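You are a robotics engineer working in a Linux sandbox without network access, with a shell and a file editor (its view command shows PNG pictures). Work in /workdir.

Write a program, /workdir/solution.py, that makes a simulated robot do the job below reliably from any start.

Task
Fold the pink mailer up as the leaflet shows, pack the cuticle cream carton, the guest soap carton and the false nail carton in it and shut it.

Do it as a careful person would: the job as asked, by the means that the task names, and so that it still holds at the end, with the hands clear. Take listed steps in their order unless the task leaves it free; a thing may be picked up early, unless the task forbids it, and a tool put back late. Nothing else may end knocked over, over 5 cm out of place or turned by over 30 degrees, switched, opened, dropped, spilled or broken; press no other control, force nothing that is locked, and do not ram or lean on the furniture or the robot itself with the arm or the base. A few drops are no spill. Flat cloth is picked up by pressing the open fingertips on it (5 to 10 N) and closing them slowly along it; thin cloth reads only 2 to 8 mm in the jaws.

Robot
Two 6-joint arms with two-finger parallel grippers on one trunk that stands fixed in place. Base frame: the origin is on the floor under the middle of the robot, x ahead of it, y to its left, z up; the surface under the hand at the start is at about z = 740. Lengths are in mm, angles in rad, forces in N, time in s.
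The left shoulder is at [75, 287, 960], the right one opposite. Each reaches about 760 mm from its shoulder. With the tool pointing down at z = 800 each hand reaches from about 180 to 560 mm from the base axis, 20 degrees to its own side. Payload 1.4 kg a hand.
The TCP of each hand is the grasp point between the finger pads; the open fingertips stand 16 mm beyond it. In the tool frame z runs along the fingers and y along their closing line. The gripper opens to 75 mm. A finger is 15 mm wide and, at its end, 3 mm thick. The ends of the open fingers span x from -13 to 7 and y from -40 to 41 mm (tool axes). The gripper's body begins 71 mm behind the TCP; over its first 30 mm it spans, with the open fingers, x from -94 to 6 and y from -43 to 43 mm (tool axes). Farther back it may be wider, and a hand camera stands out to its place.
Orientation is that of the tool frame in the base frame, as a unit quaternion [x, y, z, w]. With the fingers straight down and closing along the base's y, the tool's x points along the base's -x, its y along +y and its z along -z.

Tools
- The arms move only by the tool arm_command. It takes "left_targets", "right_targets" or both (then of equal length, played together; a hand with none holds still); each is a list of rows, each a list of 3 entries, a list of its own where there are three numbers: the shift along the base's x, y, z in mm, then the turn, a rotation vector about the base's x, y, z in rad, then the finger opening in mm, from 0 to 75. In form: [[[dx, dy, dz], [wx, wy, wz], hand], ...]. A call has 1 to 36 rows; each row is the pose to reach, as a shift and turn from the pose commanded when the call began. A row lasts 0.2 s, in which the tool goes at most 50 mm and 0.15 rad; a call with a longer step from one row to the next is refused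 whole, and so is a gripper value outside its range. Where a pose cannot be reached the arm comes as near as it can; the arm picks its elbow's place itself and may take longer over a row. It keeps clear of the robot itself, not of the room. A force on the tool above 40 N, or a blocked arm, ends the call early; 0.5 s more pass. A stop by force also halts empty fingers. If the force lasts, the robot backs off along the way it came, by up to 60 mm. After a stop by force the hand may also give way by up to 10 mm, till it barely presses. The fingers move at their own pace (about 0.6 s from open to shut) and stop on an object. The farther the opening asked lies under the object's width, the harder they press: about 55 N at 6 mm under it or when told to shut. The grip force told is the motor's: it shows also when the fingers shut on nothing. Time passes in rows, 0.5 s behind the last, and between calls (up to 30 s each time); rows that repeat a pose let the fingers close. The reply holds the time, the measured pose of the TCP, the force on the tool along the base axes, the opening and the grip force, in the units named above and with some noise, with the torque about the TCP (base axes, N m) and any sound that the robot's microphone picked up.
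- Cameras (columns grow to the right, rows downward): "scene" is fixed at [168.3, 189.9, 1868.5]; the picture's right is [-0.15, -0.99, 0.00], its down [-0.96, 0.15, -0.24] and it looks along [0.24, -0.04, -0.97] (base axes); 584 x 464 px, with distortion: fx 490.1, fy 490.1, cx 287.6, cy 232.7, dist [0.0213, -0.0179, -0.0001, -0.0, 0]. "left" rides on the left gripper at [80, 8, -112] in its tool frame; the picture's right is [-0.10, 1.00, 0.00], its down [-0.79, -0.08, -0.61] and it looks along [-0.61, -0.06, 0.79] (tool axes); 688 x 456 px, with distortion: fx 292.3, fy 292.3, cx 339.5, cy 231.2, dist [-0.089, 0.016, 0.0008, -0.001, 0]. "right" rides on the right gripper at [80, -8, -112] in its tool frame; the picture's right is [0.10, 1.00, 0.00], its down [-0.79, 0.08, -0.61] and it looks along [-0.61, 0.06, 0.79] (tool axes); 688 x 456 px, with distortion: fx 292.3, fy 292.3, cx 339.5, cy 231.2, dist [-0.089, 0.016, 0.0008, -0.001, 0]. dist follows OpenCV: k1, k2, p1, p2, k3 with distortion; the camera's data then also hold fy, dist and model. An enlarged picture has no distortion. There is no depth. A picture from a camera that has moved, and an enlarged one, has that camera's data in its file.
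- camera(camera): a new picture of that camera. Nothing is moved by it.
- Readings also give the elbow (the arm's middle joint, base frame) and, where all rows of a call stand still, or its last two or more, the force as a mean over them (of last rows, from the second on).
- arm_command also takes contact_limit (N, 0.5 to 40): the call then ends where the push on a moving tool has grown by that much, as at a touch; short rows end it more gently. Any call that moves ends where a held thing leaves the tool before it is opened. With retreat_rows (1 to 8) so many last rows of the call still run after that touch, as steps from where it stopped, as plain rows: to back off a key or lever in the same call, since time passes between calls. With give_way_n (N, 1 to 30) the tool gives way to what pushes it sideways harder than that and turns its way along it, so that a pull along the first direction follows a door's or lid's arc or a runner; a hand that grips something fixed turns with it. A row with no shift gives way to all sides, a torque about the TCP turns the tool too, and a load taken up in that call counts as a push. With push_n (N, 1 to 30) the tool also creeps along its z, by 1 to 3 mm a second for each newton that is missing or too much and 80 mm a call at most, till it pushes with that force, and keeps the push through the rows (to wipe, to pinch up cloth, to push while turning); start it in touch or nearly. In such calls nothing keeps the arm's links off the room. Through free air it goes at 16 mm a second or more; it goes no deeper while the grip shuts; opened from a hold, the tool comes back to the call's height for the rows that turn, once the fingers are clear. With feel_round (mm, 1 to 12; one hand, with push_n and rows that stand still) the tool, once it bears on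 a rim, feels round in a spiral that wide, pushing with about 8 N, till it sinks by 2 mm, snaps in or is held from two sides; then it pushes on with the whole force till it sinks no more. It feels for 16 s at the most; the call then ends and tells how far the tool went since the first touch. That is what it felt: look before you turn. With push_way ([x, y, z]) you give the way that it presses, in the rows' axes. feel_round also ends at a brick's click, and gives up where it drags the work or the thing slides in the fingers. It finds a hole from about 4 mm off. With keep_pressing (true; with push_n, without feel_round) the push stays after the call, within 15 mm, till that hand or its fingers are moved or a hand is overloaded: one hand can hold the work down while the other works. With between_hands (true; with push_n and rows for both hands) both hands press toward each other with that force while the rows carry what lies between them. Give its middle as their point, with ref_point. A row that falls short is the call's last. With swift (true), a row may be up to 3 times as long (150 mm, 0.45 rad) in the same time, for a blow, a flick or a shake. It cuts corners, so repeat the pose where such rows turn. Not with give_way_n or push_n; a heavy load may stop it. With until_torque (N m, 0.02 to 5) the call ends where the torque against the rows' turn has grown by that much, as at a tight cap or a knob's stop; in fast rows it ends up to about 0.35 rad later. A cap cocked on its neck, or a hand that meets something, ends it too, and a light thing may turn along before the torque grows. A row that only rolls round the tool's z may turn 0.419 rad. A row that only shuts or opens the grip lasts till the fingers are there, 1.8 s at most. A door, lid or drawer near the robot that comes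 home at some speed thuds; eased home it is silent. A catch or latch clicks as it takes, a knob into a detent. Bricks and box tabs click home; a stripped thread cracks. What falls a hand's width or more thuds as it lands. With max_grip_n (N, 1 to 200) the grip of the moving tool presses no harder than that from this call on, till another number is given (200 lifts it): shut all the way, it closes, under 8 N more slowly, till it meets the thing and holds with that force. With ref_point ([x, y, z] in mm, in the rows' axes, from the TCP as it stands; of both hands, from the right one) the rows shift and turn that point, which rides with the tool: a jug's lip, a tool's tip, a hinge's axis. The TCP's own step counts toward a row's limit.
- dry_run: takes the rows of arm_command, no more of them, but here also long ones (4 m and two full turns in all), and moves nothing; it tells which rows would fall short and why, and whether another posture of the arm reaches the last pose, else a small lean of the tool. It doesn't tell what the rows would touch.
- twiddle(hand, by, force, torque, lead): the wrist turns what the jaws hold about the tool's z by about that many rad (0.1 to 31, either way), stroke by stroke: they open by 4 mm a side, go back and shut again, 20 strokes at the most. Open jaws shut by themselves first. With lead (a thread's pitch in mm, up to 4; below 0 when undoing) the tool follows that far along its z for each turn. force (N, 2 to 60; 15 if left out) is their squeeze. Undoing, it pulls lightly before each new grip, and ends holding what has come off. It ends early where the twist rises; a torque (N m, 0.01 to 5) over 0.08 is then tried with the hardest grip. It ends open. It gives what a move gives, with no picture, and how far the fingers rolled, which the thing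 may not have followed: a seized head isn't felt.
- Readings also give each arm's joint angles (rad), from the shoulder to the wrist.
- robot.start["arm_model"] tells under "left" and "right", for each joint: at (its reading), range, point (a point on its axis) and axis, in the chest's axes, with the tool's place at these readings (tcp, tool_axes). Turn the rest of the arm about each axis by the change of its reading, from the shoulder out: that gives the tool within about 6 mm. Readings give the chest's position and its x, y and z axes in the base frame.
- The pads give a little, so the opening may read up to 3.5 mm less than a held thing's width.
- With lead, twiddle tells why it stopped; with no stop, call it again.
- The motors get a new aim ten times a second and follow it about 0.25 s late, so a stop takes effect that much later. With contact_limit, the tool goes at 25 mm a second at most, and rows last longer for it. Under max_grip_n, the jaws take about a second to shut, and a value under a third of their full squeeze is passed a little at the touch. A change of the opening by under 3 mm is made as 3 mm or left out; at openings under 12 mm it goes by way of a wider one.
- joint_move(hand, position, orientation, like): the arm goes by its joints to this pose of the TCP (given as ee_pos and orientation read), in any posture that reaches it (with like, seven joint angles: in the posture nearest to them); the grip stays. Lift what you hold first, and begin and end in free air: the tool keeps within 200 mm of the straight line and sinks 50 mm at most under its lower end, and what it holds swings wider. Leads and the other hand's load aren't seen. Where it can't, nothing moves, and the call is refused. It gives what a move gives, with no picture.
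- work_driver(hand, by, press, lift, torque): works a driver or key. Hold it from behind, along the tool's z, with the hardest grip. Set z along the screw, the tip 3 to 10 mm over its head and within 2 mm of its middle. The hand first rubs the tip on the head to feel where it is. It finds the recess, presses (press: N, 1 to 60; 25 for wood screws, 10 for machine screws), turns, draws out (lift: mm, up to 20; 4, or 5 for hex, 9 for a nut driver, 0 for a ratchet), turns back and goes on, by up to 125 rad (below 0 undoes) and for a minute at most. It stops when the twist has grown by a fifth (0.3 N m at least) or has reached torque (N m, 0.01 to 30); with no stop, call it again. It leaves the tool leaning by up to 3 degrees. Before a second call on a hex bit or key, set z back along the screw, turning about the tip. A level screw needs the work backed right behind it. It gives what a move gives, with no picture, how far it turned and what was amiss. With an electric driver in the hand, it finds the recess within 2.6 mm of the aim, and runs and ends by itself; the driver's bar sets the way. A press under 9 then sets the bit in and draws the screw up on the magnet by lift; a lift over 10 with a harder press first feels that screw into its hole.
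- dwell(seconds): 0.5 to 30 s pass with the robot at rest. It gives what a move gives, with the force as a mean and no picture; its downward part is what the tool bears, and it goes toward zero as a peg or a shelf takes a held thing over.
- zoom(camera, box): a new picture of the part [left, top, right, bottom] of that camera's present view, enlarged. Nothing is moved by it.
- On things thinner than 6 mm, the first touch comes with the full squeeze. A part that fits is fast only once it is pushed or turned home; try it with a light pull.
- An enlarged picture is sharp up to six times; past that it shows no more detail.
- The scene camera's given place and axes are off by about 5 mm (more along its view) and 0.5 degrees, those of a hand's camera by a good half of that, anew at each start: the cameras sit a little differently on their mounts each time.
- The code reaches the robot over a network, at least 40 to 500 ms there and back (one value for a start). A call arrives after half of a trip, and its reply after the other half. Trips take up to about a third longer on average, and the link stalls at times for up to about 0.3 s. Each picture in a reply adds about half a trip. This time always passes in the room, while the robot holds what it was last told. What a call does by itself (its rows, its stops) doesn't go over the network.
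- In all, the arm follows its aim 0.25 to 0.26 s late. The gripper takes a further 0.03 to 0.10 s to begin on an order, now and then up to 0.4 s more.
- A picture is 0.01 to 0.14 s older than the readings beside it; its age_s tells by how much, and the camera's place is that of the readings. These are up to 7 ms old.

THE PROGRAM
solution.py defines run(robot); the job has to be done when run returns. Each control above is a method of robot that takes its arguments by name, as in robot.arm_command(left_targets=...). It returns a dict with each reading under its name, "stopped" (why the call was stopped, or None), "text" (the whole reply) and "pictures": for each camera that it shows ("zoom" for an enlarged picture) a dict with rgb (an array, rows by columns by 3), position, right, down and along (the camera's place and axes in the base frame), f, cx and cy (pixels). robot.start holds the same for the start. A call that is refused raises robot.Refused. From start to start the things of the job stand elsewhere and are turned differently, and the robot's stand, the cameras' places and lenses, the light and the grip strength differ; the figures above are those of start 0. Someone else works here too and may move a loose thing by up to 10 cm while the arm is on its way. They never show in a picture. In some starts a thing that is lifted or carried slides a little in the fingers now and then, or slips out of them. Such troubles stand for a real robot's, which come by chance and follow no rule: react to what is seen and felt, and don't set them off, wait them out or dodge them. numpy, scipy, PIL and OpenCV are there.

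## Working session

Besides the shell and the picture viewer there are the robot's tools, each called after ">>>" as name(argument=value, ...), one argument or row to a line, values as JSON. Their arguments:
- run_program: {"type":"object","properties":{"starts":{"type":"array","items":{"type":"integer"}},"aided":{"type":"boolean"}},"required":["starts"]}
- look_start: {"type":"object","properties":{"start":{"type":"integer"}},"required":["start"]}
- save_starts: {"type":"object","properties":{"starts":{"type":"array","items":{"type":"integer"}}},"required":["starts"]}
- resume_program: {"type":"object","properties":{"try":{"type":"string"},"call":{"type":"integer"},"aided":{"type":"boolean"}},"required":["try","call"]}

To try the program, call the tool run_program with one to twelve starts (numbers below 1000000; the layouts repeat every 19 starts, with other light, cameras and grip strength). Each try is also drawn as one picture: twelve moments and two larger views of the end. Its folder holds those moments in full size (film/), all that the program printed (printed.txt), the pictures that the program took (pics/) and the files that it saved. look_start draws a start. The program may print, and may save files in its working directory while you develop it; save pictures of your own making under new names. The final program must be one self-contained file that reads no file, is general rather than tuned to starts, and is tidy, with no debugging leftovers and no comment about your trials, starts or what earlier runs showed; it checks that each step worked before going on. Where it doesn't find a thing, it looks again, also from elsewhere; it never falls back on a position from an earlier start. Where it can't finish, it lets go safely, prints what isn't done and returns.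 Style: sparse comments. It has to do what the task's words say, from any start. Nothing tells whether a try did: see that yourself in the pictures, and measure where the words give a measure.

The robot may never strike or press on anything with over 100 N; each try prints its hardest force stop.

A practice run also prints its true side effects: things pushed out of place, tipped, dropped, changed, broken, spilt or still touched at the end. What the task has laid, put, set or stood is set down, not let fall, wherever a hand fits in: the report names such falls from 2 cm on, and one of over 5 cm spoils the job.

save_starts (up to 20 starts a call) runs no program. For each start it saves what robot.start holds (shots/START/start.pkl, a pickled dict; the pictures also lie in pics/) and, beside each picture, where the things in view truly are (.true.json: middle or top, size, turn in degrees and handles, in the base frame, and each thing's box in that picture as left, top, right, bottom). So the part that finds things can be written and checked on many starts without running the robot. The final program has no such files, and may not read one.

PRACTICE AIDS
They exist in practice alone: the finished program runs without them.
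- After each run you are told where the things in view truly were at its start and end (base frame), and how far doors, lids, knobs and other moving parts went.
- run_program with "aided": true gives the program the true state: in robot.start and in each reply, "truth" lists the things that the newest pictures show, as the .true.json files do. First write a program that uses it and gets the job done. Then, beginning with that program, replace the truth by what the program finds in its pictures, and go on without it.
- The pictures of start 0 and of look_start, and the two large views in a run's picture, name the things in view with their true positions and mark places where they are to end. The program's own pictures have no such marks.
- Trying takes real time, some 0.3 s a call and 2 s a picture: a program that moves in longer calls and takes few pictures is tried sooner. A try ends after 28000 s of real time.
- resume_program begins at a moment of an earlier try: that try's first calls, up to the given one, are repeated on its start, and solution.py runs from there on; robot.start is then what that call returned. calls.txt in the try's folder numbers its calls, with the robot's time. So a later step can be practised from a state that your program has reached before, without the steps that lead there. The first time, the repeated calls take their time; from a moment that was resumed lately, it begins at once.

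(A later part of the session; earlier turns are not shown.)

>>> run_program(
  starts=[0],
  aided=true,
)

```text
start 0: the program ran to its end; ended at 7 s after 10 calls; force stops 0; side effects: none; picture: runs/002_start0/film.png
truly, at the start (base frame, mm): pink mailer middle [381.0, 204.0, 741.0], turned -89.0 degrees; cuticle cream carton middle [433.0, -132.0, 753.0], turned 134.0 degrees; pink mailer top [385.0, 204.0, 743.0], turned -89.0 degrees; guest soap carton middle [389.0, -173.0, 752.0], turned 134.0 degrees; false nail carton middle [344.0, -216.0, 752.0], turned 134.0 degrees; gift tray middle [389.0, -173.0, 746.0], turned 134.0 degrees; pink mailer right front ear middle [301.0, 95.0, 741.0], turned to -0.0 degrees (shut 90.0, open 0.0); pink mailer right inner wall middle [384.0, 15.0, 741.0], turned to -0.0 degrees (shut 90.0, open 0.0); pink mailer front wall middle [299.0, 202.0, 741.0], turned to 0.0 degrees (shut 90.0, open 0.0); pink mailer right outer wall middle [383.0, 84.0, 741.0], turned to -0.0 degrees (shut 90.0, open 0.0); pink mailer right wall top middle [383.0, 49.0, 741.0], turned to -0.0 degrees (shut 90.0, open 0.0); pink mailer right back ear middle [464.0, 97.0, 741.0], turned to 0.0 degrees (shut 90.0, open 0.0); pink mailer left front ear middle [298.0, 310.0, 741.0], turned to -0.0 degrees (shut 90.0, open 0.0); pink mailer back wall middle [464.0, 205.0, 741.0], turned to -0.0 degrees (shut 90.0, open 0.0); pink mailer left outer wall middle [379.0, 324.0, 741.0], turned to -0.0 degrees (shut 90.0, open 0.0); pink mailer left wall top middle [379.0, 358.0, 741.0], turned to -0.0 degrees (shut 90.0, open 0.0)
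truly, at the end (base frame, mm): pink mailer middle [381.0, 204.0, 741.0], turned -89.0 degrees; cuticle cream carton middle [433.0, -132.0, 753.0], turned 134.0 degrees; pink mailer top [385.0, 204.0, 743.0], turned -89.0 degrees; guest soap carton middle [389.0, -173.0, 752.0], turned 134.0 degrees; false nail carton middle [344.0, -216.0, 752.0], turned 134.0 degrees; gift tray middle [389.0, -173.0, 746.0], turned 134.0 degrees; pink mailer right inner wall middle [384.0, 15.0, 741.0], turned to -0.0 degrees (shut 90.0, open 0.0); pink mailer right wall top middle [383.0, 49.0, 741.0], turned to -0.0 degrees (shut 90.0, open 0.0); pink mailer right outer wall middle [383.0, 84.0, 741.0], turned to -0.0 degrees (shut 90.0, open 0.0); pink mailer right front ear middle [301.0, 95.0, 741.0], turned to -0.0 degrees (shut 90.0, open 0.0); pink mailer left inner wall middle [378.0, 392.0, 741.0], turned to -0.0 degrees (shut 90.0, open 0.0); pink mailer left front ear middle [298.0, 310.0, 741.0], turned to -0.0 degrees (shut 90.0, open 0.0); pink mailer left wall top middle [379.0, 358.0, 741.0], turned to -0.0 degrees (shut 90.0, open 0.0); pink mailer left outer wall middle [379.0, 324.0, 741.0], turned to -0.0 degrees (shut 90.0, open 0.0); pink mailer right back ear middle [464.0, 97.0, 741.0], turned to 0.0 degrees (shut 90.0, open 0.0); pink mailer front wall middle [299.0, 202.0, 741.0], turned to 0.0 degrees (shut 90.0, open 0.0)
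truly, parts that move: pink mailer right front ear turns from 90 (shut) to 0 (open) degrees: -0 at the start, -0 to -0 on the way, -0 at the end; pink mailer right inner wall turns from 90 (shut) to 0 (open) degrees: -0 at the start, -0 to -0 on the way, -0 at the end; pink mailer front wall turns from 90 (shut) to 0 (open) degrees: 0 at the start, 0 to 0 on the way, 0 at the end; pink mailer right outer wall turns from 90 (shut) to 0 (open) degrees: -0 at the start, -0 to -0 on the way, -0 at the end; pink mailer right wall top turns from 90 (shut) to 0 (open) degrees: -0 at the start, -0 to -0 on the way, -0 at the end; pink mailer right back ear turns from 90 (shut) to 0 (open) degrees: 0 at the start, 0 to 0 on the way, 0 at the end; pink mailer left front ear turns from 90 (shut) to 0 (open) degrees: -0 at the start, -0 to -0 on the way, -0 at the end; pink mailer back wall turns from 90 (shut) to 0 (open) degrees: -0 at the start, -0 to -0 on the way, -0 at the end
 carton": {"name": "false nail carton","centre": [344.0,-216.0,752.0],"size": [75.0,34.0,16.0],"yaw": 134.0,"tilt": 0,"foot_top_z": [744.0,760.0]},"gift tray": {"name": "gift tray","centre": [389.0,-173.0,746.0],"size": [160.0,200.0,12.0],"yaw": 134.0,"tilt": 0,"foot_top_z": [740.0,752.0]},"pink mailer right inner wall": {"name": "pink mailer right inner wall","centre": [384.0,15.0,741.0],"handles": [[384.0,-9.0,741.0]],"moves": "turns","axis": [-1.0,-0.01,0.0],"pivot": [384.0,46.0,741.0],"now": -0.0,"shut_open": [90.0,0.0]},"pink mailer right wall top": {"name": "pink mailer right wall top","centre": [383.0,49.0,741.0],"moves": "turns","axis": [-1.0,-0.01,0.0],"pivot": [383.0,52.0,741.0],"now": -0.0,"shut_open": [90.0,0.0]},"pink mailer right outer wall": {"name": "pink mailer right outer wall","centre":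 [383.0,84.0,741.0],"moves": "turns","axis": [-1.0,-0.01,0.0],"pivot": [383.0,115.0,741.0],"now": -0.0,"shut_open": [90.0,0.0]},"pink mailer right front ear": {"name": "pink mailer right front ear","centre": [301.0,95.0,741.0],"handles": [[305.0,78.0,741.0]],"moves": "turns","axis": [-1.0,-0.01,0.0],"pivot": [299.0,118.0,741.0],"now": -0.0,"shut_open": [90.0,0.0]},"pink mailer left inner wall": {"name": "pink mailer left inner wall","centre": [378.0,392.0,741.0],"handles": [[378.0,416.0,741.0]],"moves": "turns","axis": [1.0,0.01,0.0],"pivot": [379.0,362.0,741.0],"now": -0.0,"shut_open": [90.0,0.0]},"pink mailer left front ear": {"name": "pink mailer left front ear","centre": [298.0,310.0,741.0],"handles": [[302.0,327.0,741.0]],"moves": "turns","axis": [1.0,0.01,0.0],"pivot": [296.0,287.0,741.0],"now": -0.0,"shut_open": [90.0,0.0]},"pink mailer left wall top": {"name": "pink mailer left wall top","centre": [379.0,358.0,741.0],"moves": "turns","axis": [1.0,0.01,0.0],"pivot": [379.0,355.0,741.0],"now": -0.0,"shut_open": [90.0,0.0]},"pink mailer left outer wall": {"name": "pink mailer left outer wall","centre": [379.0,324.0,741.0],"moves": "turns","axis": [1.0,0.01,0.0],"pivot": [380.0,292.0,741.0],"now": -0.0,"shut_open": [90.0,0.0]},"pink mailer right back ear": {"name": "pink mailer right back ear","centre": [464.0,97.0,741.0],"handles": [[461.0,80.0,741.0]],"moves": "turns","axis": [-1.0,-0.01,0.0],"pivot": [466.0,120.0,741.0],"now": 0.0,"shut_open": [90.0,0.0]},"pink mailer front wall": {"name": "pink mailer front wall","centre": [299.0,202.0,741.0],"moves": "turns","axis": [-0.01,1.0,0.0],"pivot": [330.0,203.0,741.0],"now": 0.0,"shut_open": [90.0,0.0]}}
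```

```bash
cd /workdir; ls -R runs/002_start0; head -c 2500 runs/002_start0/printed.txt; cat runs/002_start0/calls.txt
```

```text
runs/002_start0:
blank.png
blank160.png
blank190.png
blank280.png
calls.txt
film
film.png
leaf.png
leaf0.png
leaf1.png
leaf2.png
leaf3.png
pics
printed.txt
solution.py

runs/002_start0/film:
00_0s.png
01_0s.png
02_0s.png
03_5s.png
04_5s.png
05_5s.png
06_5s.png
07_5s.png
08_5s.png
09_7s.png
10_7s.png
11_7s.png

runs/002_start0/pics:
000_left.json
000_left.png
000_right.json
000_right.png
000_scene.json
000_scene.png
001_zoom.json
001_zoom.png
002_zoom.json
002_zoom.png
003_zoom.json
003_zoom.png
004_zoom.json
004_zoom.png
005_zoom.json
005_zoom.png
007_zoom.json
007_zoom.png
008_zoom.json
008_zoom.png
010_zoom.json
010_zoom.png
011_zoom.json
011_zoom.png
<class 'list'> [{'name': 'pink mailer', 'centre': [381.0, 204.0, 741.0], 'size': [176.0, 103.0, 3.0], 'yaw': -89.0, 'tilt': 0, 'foot_top_z': [740.0, 743.0]}, {'name': 'cuticle cream carton', 'centre': [433.0, -132.0, 753.0], 'size': [90.0, 26.0, 18.0], 'yaw': 134.0, 'tilt': 0, 'foot_top_z': [744.0, 762.0]}, {'name': 'pink mailer', 'top': [385.0, 204.0, 743.0], 'size': [132.0, 76.0], 'yaw': -89.0}, {'name': 'guest soap carton', 'centre': [389.0, -173.0, 752.0], 'size': [56.0, 36.0, 17.0], 'yaw': 134.0, 'tilt': 
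['Refused', 'start']
{'position': array([ 168.3,  189.9, 1868.5]), 'right': array([-0.151 , -0.9885,  0.    ]), 'down': array([-0.9593,  0.1465, -0.2413]), 'along': array([ 0.2385, -0.0364, -0.9705]), 'f': 1136.3, 'cx': 678.6, 'cy': 491.3, 'age_s': 0.09} (462, 584, 3)
time_s: 4.7
left_ee_pos: [202.6, 494.3, 1009.2]
left_orientation: [-0.009, 1.0, -0.001, -0.001]
left_contact_force: [-1.2, -1.8, -1.4]
left_ft_torque: [-0.02, 0.02, 0.02]
left_opening: 74.9
left_grasp_force: 0.1
left_joint angles: [-0.806, -0.002, 0.0, 1.712, 1.433, 1.571, -0.789]
left_elbow: [73.0, 313.9, 1224.0]
right_ee_pos: [310.8, -124.1, 979.2]
right_orientation: [-0.004, 1.0, 0.004, 0.003]
right_contact_force: [0.4, 0.6, 0.3]
right_ft_torque: [0.02, -0.02, -0.01]
right_opening: 74.9
right_grasp_force: 0.1
right_joint angles: [0.538, 0.265, 0.0, 1.527, 1.34, 1.566, 0.527]
right_elbow: [137.0, -254.0, 1214.9]
left joints allow a turn about the tool's z of: [1.222, -3.142]
chest position: [0.1, -0.2, 960.1]
chest axes: [[1.0, 0.0, 0.0], [0.0, 1.0, 0.0], [0.0, 0.0, 1.0]]
dict_keys(['stopped', 'text', 'time_s', 'left_ee_pos', 'left_orientation', 'left_contact_force', 'left_ft_torque', 'left_opening', 'left_grasp_force', 'left_joint angles', 'left_elbow', 'right_ee_pos', 'right_orientation', 'right_contact_force', 'right_ft_torque', 'right_opening', 'right_grasp_force', 'right_joint angles', 'right_elbow', "left joints allow a turn about the tool's z of", 'chest position', 'chest axes', 'truth', 'pictures'])
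{"pink mailer": {"name": "pink mailer","centre": [381.0,204.0,741.0],"size": [176.0,103.0,3.0],"yaw": -89.0,"tilt": 0,"foot_top_z": [740.0,743.0]},"cuticle cream carton": {"name": "cuticle cream carton","centre": [433.0,-132.0,753.0],"size": [90.0,26.0,18.0],"yaw": 134.0,"tilt": 0,"foot_top_z": [744.0,762.0]},"pink mailer_top": {"name": "pink mailer","top": [385.0,204.0,743.0],"size": [132.0,76.0],"yaw": -89.0},"guest soap carton": {"name": "guest soap carton","centre": [389.0,-1731 0.2 s zoom
2 0.6 s zoom
3 1.0 s zoom
4 1.4 s zoom
5 1.8 s zoom
6 4.7 s arm_command
7 5.0 s zoom
8 5.4 s zoom
9 5.9 s zoom
10 6.3 s zoom
```

View /workdir/runs/002_start0/leaf.png

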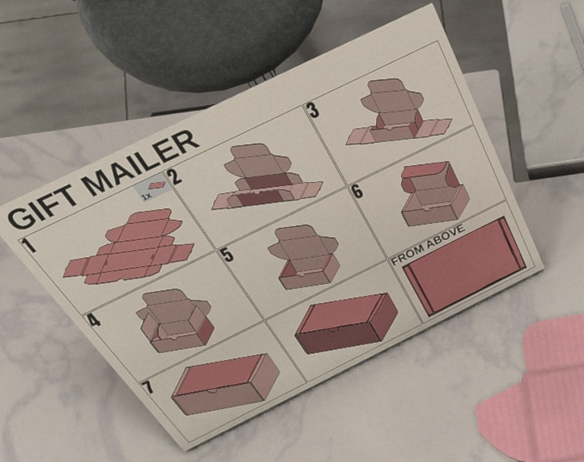

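View /workdir/runs/002_start0/blank.png

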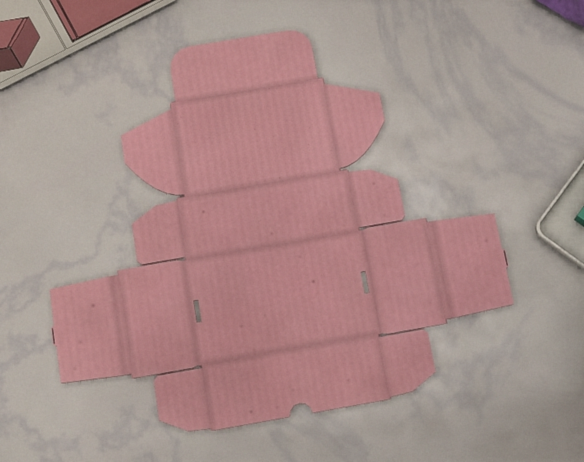

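```bash
cd /workdir; python3 -c "
import cv2,numpy as np
a=[cv2.resize(cv2.imread(f'runs/002_start0/leaf{i}.png'),(876,693),interpolation=cv2.INTER_CUBIC) for i in range(4)]
cv2.imwrite('tmp/a.png',np.vstack([np.hstack(a[:2]),np.hstack(a[2:])]))
"
```

```text
(no output)
```

View /workdir/tmp/a.png

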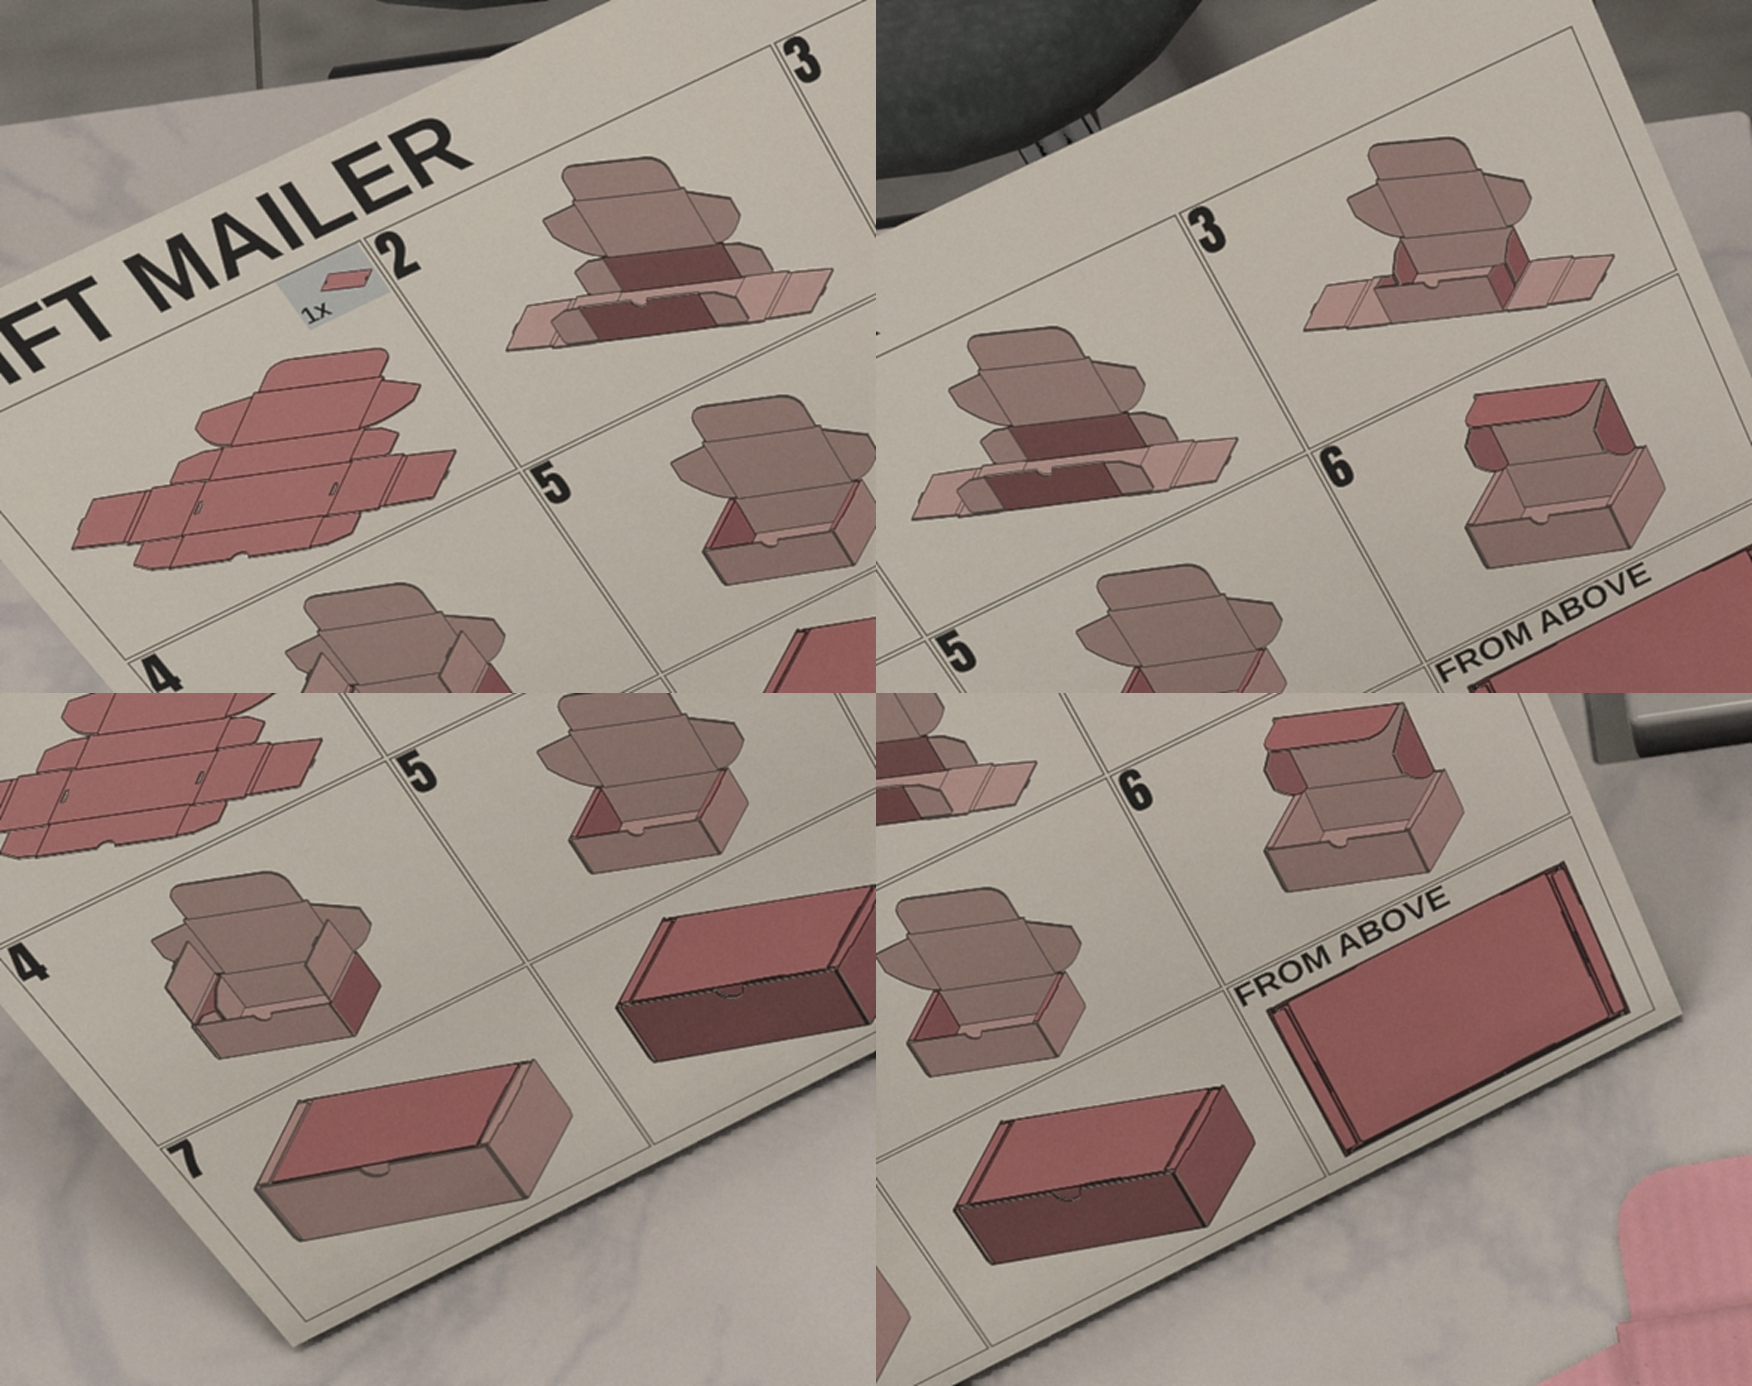

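```bash
cd /workdir; cat > tmp/geo.py <<'EOF'
import json,pickle,numpy as np,collections
G=collections.defaultdict(lambda:collections.defaultdict(list))
for s in range(19):
    T={}
    for c in ['scene','left','right']:
        for t in json.load(open(f'shots/{s}/pics/000_{c}.true.json'))['things']:
            if 'top' in t: continue
            T[t['name']]=t
    m=T['pink mailer']; c=np.array(m['centre']); a=np.radians(m['yaw']+90)
    R=np.array([[np.cos(a),np.sin(a),0],[-np.sin(a),np.cos(a),0],[0,0,1]])
    for n,t in T.items():
        if 'pivot' in t:
            G[n]['c'].append(R@(t['centre']-c)); G[n]['p'].append(R@(t['pivot']-c)); G[n]['a'].append(R@t['axis']); G[n]['so'].append(t['shut_open']);G[n]['now'].append([t['now']])
            if 'handles' in t: G[n]['h'].append(R@(t['handles'][0]-c))
np.set_printoptions(precision=1,suppress=True)
for n in sorted(G):
    print(n[12:].ljust(18),len(G[n]['c']),*[f'{k}={np.mean(v,0)}' for k,v in G[n].items()], 'sd',np.std(G[n]['p'],0))
EOF
python3 tmp/geo.py
python3 -c "
import cv2,numpy as np
a=[cv2.resize(cv2.imread(f'runs/002_start0/blank{i}.png'),(876,693),interpolation=cv2.INTER_CUBIC) for i in (160,280)]
cv2.imwrite('tmp/a.png',np.hstack(a))
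"
```

```text
back wall          19 c=[83.3 -0.3  0. ] p=[51.7 -0.2  0. ] a=[-0. -1.  0.] so=[90.  0.] now=[0.] sd [0.5 0.5 0. ]
front wall         18 c=[-82.5   0.    0. ] p=[-51.4   0.    0. ] a=[0. 1. 0.] so=[90.  0.] now=[0.] sd [0.6 0.5 0. ]
left back ear      7 c=[ 82.3 107.    0. ] p=[84.3 84.2  0. ] a=[ 1. -0.  0.] so=[90.  0.] now=[0.] h=[ 78.5 124.    0. ] sd [0.5 0.4 0. ]
left front ear     17 c=[-81.3 107.7   0. ] p=[-83.7  85.1   0. ] a=[ 1. -0.  0.] so=[90.  0.] now=[0.] h=[-77.6 124.5   0. ] sd [0.7 0.7 0. ]
left inner wall    3 c=[  0.8 188.6   0. ] p=[  0.6 157.7   0. ] a=[ 1. -0.  0.] so=[90.  0.] now=[0.] h=[  0.6 212.1   0. ] sd [0.3 0.1 0. ]
left lid wing      2 c=[165.4  98.9   0. ] p=[164.1  75.8   0. ] a=[ 1. -0.  0.] so=[90.  0.] now=[0.] h=[175.4 121.7   0. ] sd [0.  0.2 0. ]
left outer wall    16 c=[  0.2 119.9   0. ] p=[ 0.2 88.3  0. ] a=[ 1. -0.  0.] so=[90.  0.] now=[0.] sd [0.7 0.4 0. ]
left wall top      13 c=[  0.3 154.7   0. ] p=[  0.2 151.3   0. ] a=[ 1. -0.  0.] so=[90.  0.] now=[0.] sd [0.9 0.5 0. ]
lid                3 c=[164.7  -1.    0. ] p=[114.9  -0.8   0. ] a=[-0. -1.  0.] so=[90.  0.] now=[0.] sd [0.3 0.3 0. ]
right back ear     14 c=[  81.4 -107.8    0. ] p=[ 83.6 -85.4   0. ] a=[-1.  0.  0.] so=[90.  0.] now=[0.] h=[  77.4 -124.7    0. ] sd [0.4 0.6 0. ]
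right front ear    17 c=[ -81.7 -107.5    0. ] p=[-83.7 -84.9   0. ] a=[-1.  0.  0.] so=[90.  0.] now=[0.] h=[ -77.8 -124.3    0. ] sd [0.6 0.7 0. ]
right inner wall   12 c=[  -0.3 -188.7    0. ] p=[  -0.1 -158.1    0. ] a=[-1.  0.  0.] so=[90.  0.] now=[0.] h=[  -0.2 -212.2    0. ] sd [0.9 0.4 0. ]
right lid wing     5 c=[ 163.9 -101.2    0. ] p=[162.7 -78.1   0. ] a=[-1.  0.  0.] so=[90.  0.] now=[0.] h=[ 173.7 -124.2    0. ] sd [0.4 0.6 0. ]
right outer wall   19 c=[  -0.1 -120.1    0. ] p=[ -0.1 -88.3   0. ] a=[-1.  0.  0.] so=[90.  0.] now=[0.] sd [0.6 0.5 0. ]
right wall top     18 c=[  -0.4 -154.9    0. ] p=[  -0.2 -151.5    0. ] a=[-1.  0.  0.] so=[90.  0.] now=[0.] sd [0.7 0.3 0. ]
tuck flap          1 c=[242.5  -1.5   0. ] p=[214.2  -2.    0. ] a=[-0. -1.  0.] so=[90.  0.] now=[0.] h=[263.1  -2.2   0. ] sd [0. 0. 0.]
```

View /workdir/tmp/a.png

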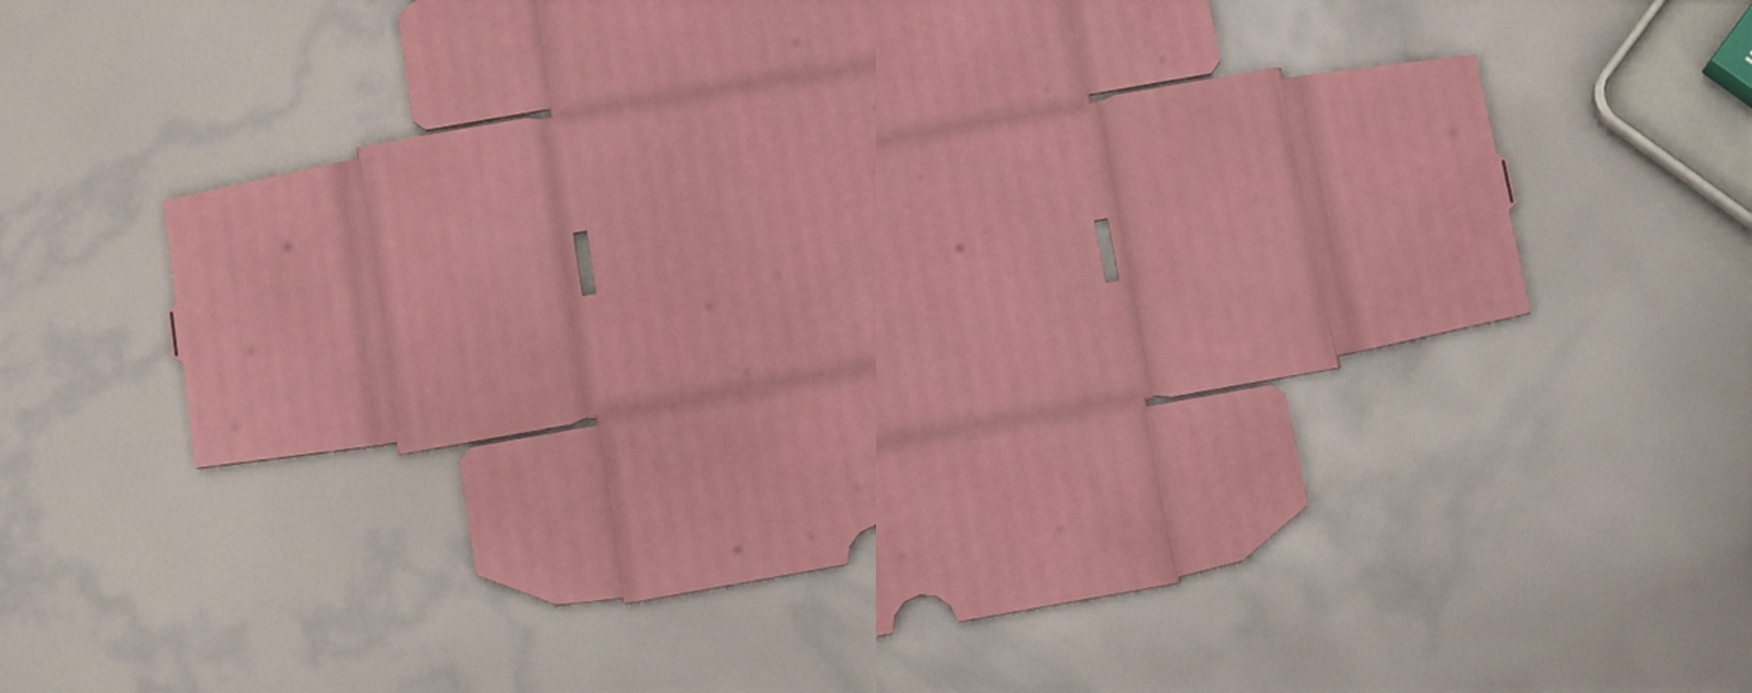

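```bash
cd /workdir; mkdir -p dev
cat > dev/lib0.py <<'EOF'
import json, pickle, time
import numpy as np, cv2
from scipy.spatial.transform import Rotation as Rot
np.set_printoptions(precision=1,suppress=True,linewidth=200)
A=np.array
def unit(v): v=A(v,float); return v/np.linalg.norm(v)
def rv(v): return Rot.from_rotvec(v).as_matrix()
def rz(d): return rv([0,0,np.radians(d)])
def frame(z,y):
    z=unit(z); y=A(y,float); y=unit(y-z*(y@z)); return np.c_[np.cross(y,z),y,z]
DOWN=frame([0,0,-1],[0,1,0])
class Bot:
    def __init__(s,robot):
        s.r=robot; s.last=robot.start; s.n=0; s.T={}
        s.cmd={h:s.pose(h) for h in ('left','right')}
        s.grip={h:s.last[h+'_opening'] for h in ('left','right')}
        s.log=[]
        s.truth(robot.start)
    def pose(s,h): return A(s.last[h+'_ee_pos'],float),Rot.from_quat(s.last[h+'_orientation']).as_matrix()
    def truth(s,r):
        s.fresh=[]
        for t in r.get('truth') or []:
            if 'top' not in t:
                n=t['name'].replace('pink mailer ',''); s.T[n]=t; s.fresh.append(n)
    def angles(s):
        m=s.T.get('pink mailer',{})
        return f"{m.get('centre')} yaw {m.get('yaw')} tilt {m.get('tilt')} | "+' '.join(''.join(w[0] for w in n.split())+'=%.0f'%s.T[n]['now'] for n in sorted(s.fresh) if 'now' in s.T[n])
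    def rows(s,h,way,v,w):
        p,R=s.cmd[h]; g=s.grip[h]; out=[]
        for q,Q,gq in way:
            q=p if q is None else A(q,float); Q=R if Q is None else Q; gq=g if gq is None else gq
            d=Rot.from_matrix(Q@R.T).as_rotvec()
            n=int(max(1,np.ceil(np.linalg.norm(q-p)/v),np.ceil(np.linalg.norm(d)/w)))
            for i in range(1,n+1): out.append((p+(q-p)*i/n,rv(d*i/n)@R,gq))
            p,R,g=q,Q,gq
        return out
    def go(s,left=None,right=None,v=40,w=0.13,**kw):
        P={h:s.rows(h,x,v,w) for h,x in (('left',left),('right',right)) if x}
        n=max(map(len,P.values()))
        for h in P: P[h]+= [P[h][-1]]*(n-len(P[h]))
        for k in range(0,n,36):
            a={}
            for h in P:
                p0,R0=s.cmd[h]
                a[h+'_targets']=[[(p-p0).tolist(),Rot.from_matrix(R@R0.T).as_rotvec().tolist(),float(g)] for p,R,g in P[h][k:k+36]]
            r=s.r.arm_command(**a,**kw); s.last=r; s.truth(r)
            for h in P:
                p,R,g=P[h][k:k+36][-1]; s.cmd[h]=(p,R); s.grip[h]=g
            extra=[l for l in r['text'].split('\n') if not l.startswith(('left_','right_','time_s','chest','left joints','right joints'))]
            if extra: print('   !!',extra)
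            if r['stopped']:
                print('   STOP',r['stopped'])
                for h in P: s.cmd[h]=s.pose(h)
                break
        return r
    def show(s,tag='',hs=('left','right')):
        for h in hs:
            p,R=s.pose(h); e=np.degrees(Rot.from_matrix(R@s.cmd[h][1].T).as_rotvec())
            print(tag,h[0],'p',p,'err',p-s.cmd[h][0],'rot',e,'F',s.last[h+'_contact_force'],'g',s.last[h+'_opening'])
    def pic(s,cam,name=None,box=None):
        r=s.r.zoom(camera=cam,box=box) if box else s.r.camera(camera=cam)
        p=r['pictures']['zoom' if box else cam]; s.truth(r)
        if name:
            cv2.imwrite(name+'.png',np.ascontiguousarray(p['rgb'][:,:,::-1]))
            pickle.dump(dict(pic=p,last={k:v for k,v in s.last.items() if k!='pictures'},T=dict(s.T),fresh=s.fresh),open(name+'.pkl','wb'))
        return p
    def zoomat(s,P,rad,name=None):
        c=s.r.start['pictures']['scene'] if 'scene' in s.r.start.get('pictures',{}) else s.scene
        d=A(P,float)-c['position']; z=d@c['along']; u=c['cx']+c['f']*(d@c['right'])/z; v=c['cy']+c['f']*(d@c['down'])/z; k=c['f']*rad/z
        return s.pic('scene',name,[int(max(0,u-k*1.26)),int(max(0,v-k)),int(min(584,u+k*1.26)),int(min(464,v+k))])
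EOF
cat > dev/e1.py <<'EOF'
def run(robot):
    b=Bot(robot)
    b.go(left=[([330,150,900],DOWN,75)],right=[([330,-150,900],DOWN,75)]); b.show()
    b.pic('left','l_open'); print(b.angles())
    b.go(left=[(None,None,0)]*4); b.show(); b.pic('left','l_shut')
    b.pic('left','l_shut_z',[290,140,400,250])
    # right camera looks at the left gripper from the side
    Rr=frame([0,1,-0.15],[-1,0,0])
    print(Rr)
    Rr=frame([0.0,1,-0.6],[-1,0,0])
    b.go(right=[([330,-60,880],Rr,75)],left=[([330,170,860],DOWN,0)]); b.show()
    b.pic('right','r_side')
    b.go(left=[([330,170,860],rz(-80)@DOWN,0)]); b.show()
    b.pic('right','r_side2')
    b.go(left=[([330,170,860],rz(-80)@DOWN,75)]*4); b.show()
    b.pic('right','r_side3')
    b.zoomat([330,170,860],150,'z1')
EOF
cat dev/lib0.py dev/e1.py > solution.py
cat > dev/mont.py <<'EOF'
import sys,cv2,numpy as np,glob,os
# usage: mont.py dir cols width names...
d=sys.argv[1]; cols=int(sys.argv[2]); W=int(sys.argv[3]); fs=[]
for n in sys.argv[4:]: fs+=sorted(glob.glob(os.path.join(d,n+'.png')))
ims=[]
for f in fs:
    im=cv2.imread(f); H=int(W*0.73); k=min(W/im.shape[1],H/im.shape[0]); im=cv2.resize(im,None,fx=k,fy=k,interpolation=cv2.INTER_AREA if k<1 else cv2.INTER_CUBIC)
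    o=np.zeros((H,W,3),np.uint8); o[:im.shape[0],:im.shape[1]]=im[:H,:W]; cv2.putText(o,os.path.basename(f)[:-4],(4,16),0,0.55,(0,255,0),2); ims.append(o)
while len(ims)%cols: ims.append(ims[0]*0)
cv2.imwrite('/workdir/tmp/a.png',np.vstack([np.hstack(ims[i:i+cols]) for i in range(0,len(ims),cols)]))
EOF
```

```text
(no output)
```

>>> run_program(
  starts=[0],
  aided=true,
)

```text
start 0: the program ran to its end; ended at 15 s after 12 calls; force stops 0; side effects: none; picture: runs/003_start0/film.png
truly, at the start (base frame, mm): pink mailer middle [381.0, 204.0, 741.0], turned -89.0 degrees; cuticle cream carton middle [433.0, -132.0, 753.0], turned 134.0 degrees; pink mailer top [385.0, 204.0, 743.0], turned -89.0 degrees; guest soap carton middle [389.0, -173.0, 752.0], turned 134.0 degrees; false nail carton middle [344.0, -216.0, 752.0], turned 134.0 degrees; gift tray middle [389.0, -173.0, 746.0], turned 134.0 degrees; pink mailer right front ear middle [301.0, 95.0, 741.0], turned to -0.0 degrees (shut 90.0, open 0.0); pink mailer right inner wall middle [384.0, 15.0, 741.0], turned to -0.0 degrees (shut 90.0, open 0.0); pink mailer front wall middle [299.0, 202.0, 741.0], turned to 0.0 degrees (shut 90.0, open 0.0); pink mailer right outer wall middle [383.0, 84.0, 741.0], turned to -0.0 degrees (shut 90.0, open 0.0); pink mailer right wall top middle [383.0, 49.0, 741.0], turned to -0.0 degrees (shut 90.0, open 0.0); pink mailer right back ear middle [464.0, 97.0, 741.0], turned to 0.0 degrees (shut 90.0, open 0.0); pink mailer left front ear middle [298.0, 310.0, 741.0], turned to -0.0 degrees (shut 90.0, open 0.0); pink mailer back wall middle [464.0, 205.0, 741.0], turned to -0.0 degrees (shut 90.0, open 0.0); pink mailer left outer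 wall middle [379.0, 324.0, 741.0], turned to -0.0 degrees (shut 90.0, open 0.0); pink mailer left wall top middle [379.0, 358.0, 741.0], turned to -0.0 degrees (shut 90.0, open 0.0)
truly, at the end (base frame, mm): pink mailer middle [381.0, 204.0, 741.0], turned -89.0 degrees; cuticle cream carton middle [433.0, -132.0, 753.0], turned 134.0 degrees; pink mailer top [385.0, 204.0, 743.0], turned -89.0 degrees; guest soap carton middle [389.0, -173.0, 752.0], turned 134.0 degrees; false nail carton middle [344.0, -216.0, 752.0], turned 134.0 degrees; pink mailer front wall middle [299.0, 202.0, 741.0], turned to 0.0 degrees (shut 90.0, open 0.0); pink mailer right front ear middle [301.0, 95.0, 741.0], turned to -0.0 degrees (shut 90.0, open 0.0); pink mailer right outer wall middle [383.0, 84.0, 741.0], turned to -0.0 degrees (shut 90.0, open 0.0); pink mailer right inner wall middle [384.0, 15.0, 741.0], turned to -0.0 degrees (shut 90.0, open 0.0); gift tray middle [389.0, -173.0, 746.0], turned 134.0 degrees; pink mailer right wall top middle [383.0, 49.0, 741.0], turned to -0.0 degrees (shut 90.0, open 0.0); pink mailer left front ear middle [298.0, 310.0, 741.0], turned to -0.0 degrees (shut 90.0, open 0.0); pink mailer back wall middle [464.0, 205.0, 741.0], turned to -0.0 degrees (shut 90.0, open 0.0); pink mailer right back ear middle [464.0, 97.0, 741.0], turned to 0.0 degrees (shut 90.0, open 0.0); pink mailer left outer wall middle [379.0, 324.0, 741.0], turned to -0.0 degrees (shut 90.0, open 0.0); pink mailer left wall top middle [379.0, 358.0, 741.0], turned to -0.0 degrees (shut 90.0, open 0.0)
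truly, parts that move: pink mailer right front ear turns from 90 (shut) to 0 (open) degrees: -0 at the start, -0 to -0 on the way, -0 at the end; pink mailer right inner wall turns from 90 (shut) to 0 (open) degrees: -0 at the start, -0 to -0 on the way, -0 at the end; pink mailer front wall turns from 90 (shut) to 0 (open) degrees: 0 at the start, 0 to 0 on the way, 0 at the end; pink mailer right outer wall turns from 90 (shut) to 0 (open) degrees: -0 at the start, -0 to -0 on the way, -0 at the end; pink mailer right wall top turns from 90 (shut) to 0 (open) degrees: -0 at the start, -0 to -0 on the way, -0 at the end; pink mailer right back ear turns from 90 (shut) to 0 (open) degrees: 0 at the start, 0 to 0 on the way, 0 at the end; pink mailer left front ear turns from 90 (shut) to 0 (open) degrees: -0 at the start, -0 to -0 on the way, -0 at the end; pink mailer back wall turns from 90 (shut) to 0 (open) degrees: -0 at the start, -0 to -0 on the way, -0 at the end
 l p [325.1 153.6 904.7] err [-4.9  3.6  4.7] rot [0.6 0.8 0.9] F [0.1, -0.2, 1.2] g 74.9
 r p [ 324.6 -149.7  901.2] err [-5.4  0.3  1.2] rot [-0.   0.3 -0.5] F [-0.6, -0.6, 0.5] g 74.9
[381.0, 204.0, 741.0] yaw -89.0 tilt 0 | bw=-0 fw=0 lbe=0 lfe=-0 low=-0 rbe=0 rfe=-0 riw=-0 row=-0 rwt=-0
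 l p [328.5 152.8 902.5] err [-1.5  2.8  2.5] rot [0.5 0.2 0.3] F [-3.0, 1.1, -0.1] g 0.0
 r p [ 325.3 -149.4  900.9] err [-4.7  0.6  0.9] rot [ 0.1  0.2 -0.5] F [-0.7, 0.6, 1.5] g 74.9
[[-0.  -1.   0. ]
 [-0.1  0.   1. ]
 [-1.   0.  -0.1]]
 l p [330.3 170.5 862.1] err [0.3 0.5 2.1] rot [0.3 0.2 0.3] F [-0.1, -0.1, 1.6] g 0.0
 r p [328.2 -63.2 878. ] err [-1.8 -3.2 -2. ] rot [-1.3  1.4 -1.6] F [-2.9, -0.3, 0.9] g 74.9
 l p [328.  171.2 859.1] err [-2.   1.2 -0.9] rot [0.5 0.4 1.6] F [3.0, -1.3, -0.7] g 0.0
 r p [328.3 -61.7 879.2] err [-1.7 -1.7 -0.8] rot [-0.6  0.6 -0.4] F [-1.7, 0.2, 0.3] g 74.9
 l p [329.1 171.3 859.1] err [-0.9  1.3 -0.9] rot [0.4 0.3 0.3] F [1.7, -0.8, -1.2] g 74.5
 r p [328.4 -61.7 879.2] err [-1.6 -1.7 -0.8] rot [-0.6  0.6 -0.4] F [-1.6, 0.3, 0.8] g 74.9
```

```bash
cd /workdir; python3 dev/mont.py runs/003_start0 3 600 l_open l_shut l_shut_z r_side r_side2 r_side3
```

```text
(no output)
```

View /workdir/tmp/a.png

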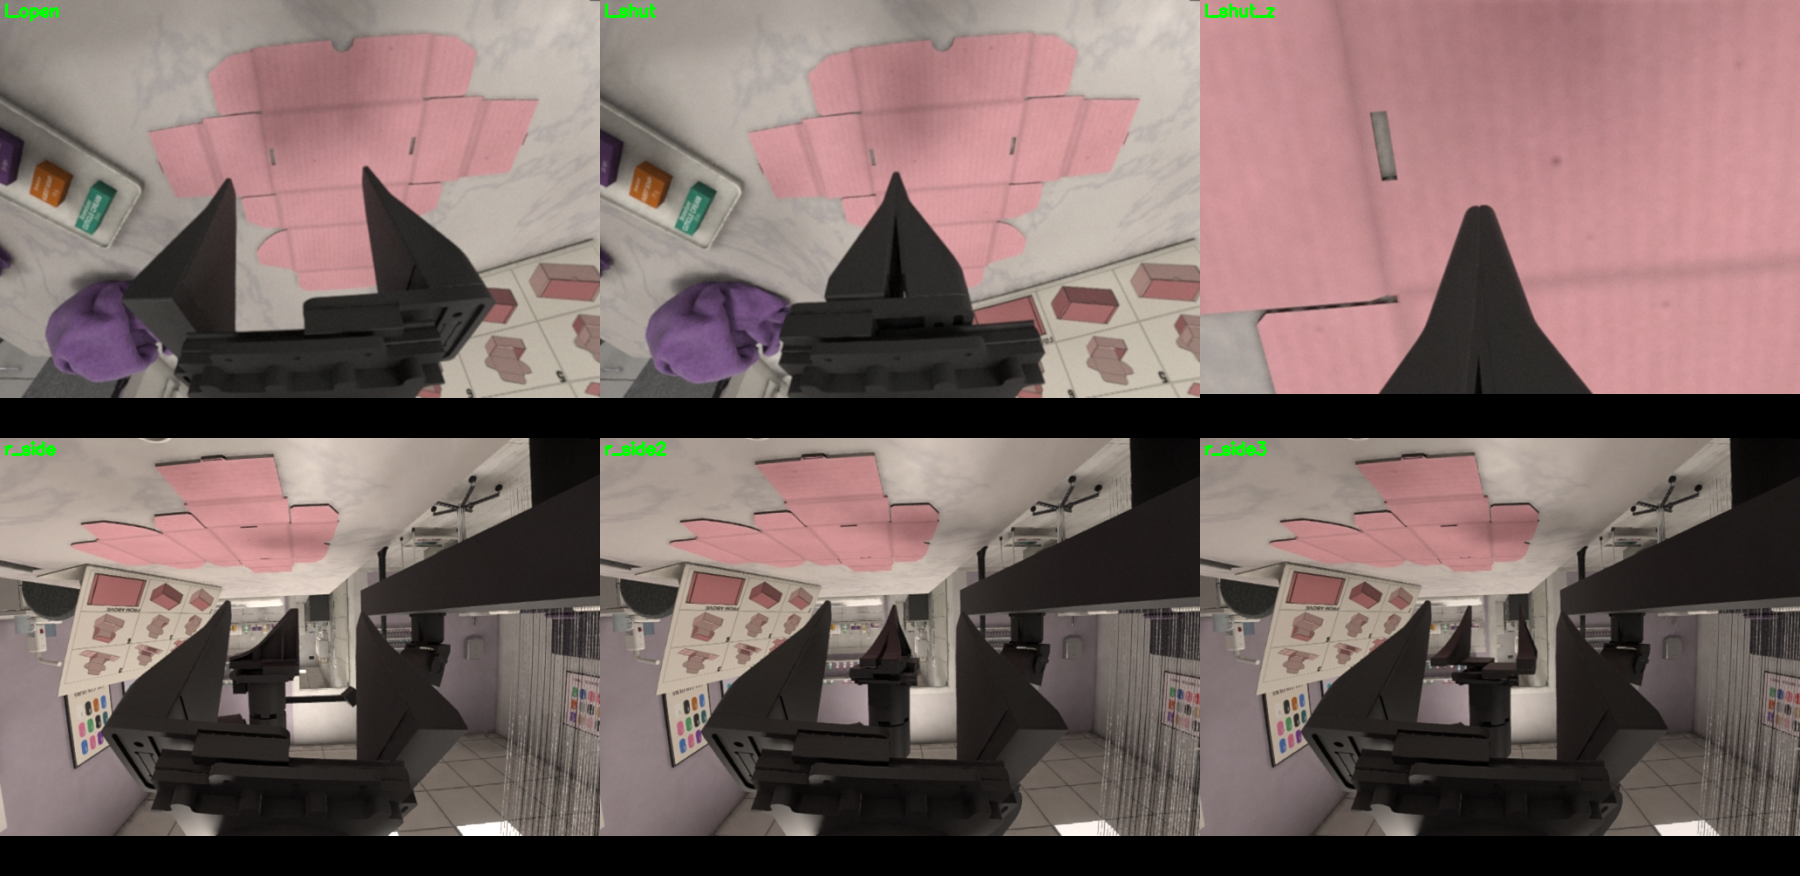

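```bash
cd /workdir; cat > dev/e1.py <<'EOF'
def run(robot):
    b=Bot(robot)
    b.go(left=[([330,150,900],DOWN,0)],right=[([330,-150,900],DOWN,75)])
    Rr=frame([0.0,1,-0.75],[-1,0,0])
    b.go(right=[([330,-60,920],Rr,75)],left=[([330,150,800],DOWN,0)]); b.show()
    b.go(right=[([330,-60,920],Rr,75)],left=[([330,150,800],DOWN,0)]); b.show()
    b.pic('right','s0')
    b.pic('right','s1',[250,130,450,330])
    b.pic('right','s1b',[310,150,390,230])
    b.go(left=[([330,150,800],rz(-90)@DOWN,0)]); b.show()
    b.pic('right','s2',[250,130,450,330])
    b.go(left=[([330,150,800],rz(-90)@DOWN,75)]*4); b.show()
    b.pic('right','s3',[250,130,450,330])
    b.pic('right','s3b',[270,150,370,230])
EOF
cat dev/lib0.py dev/e1.py > solution.py
```

```text
(no output)
```

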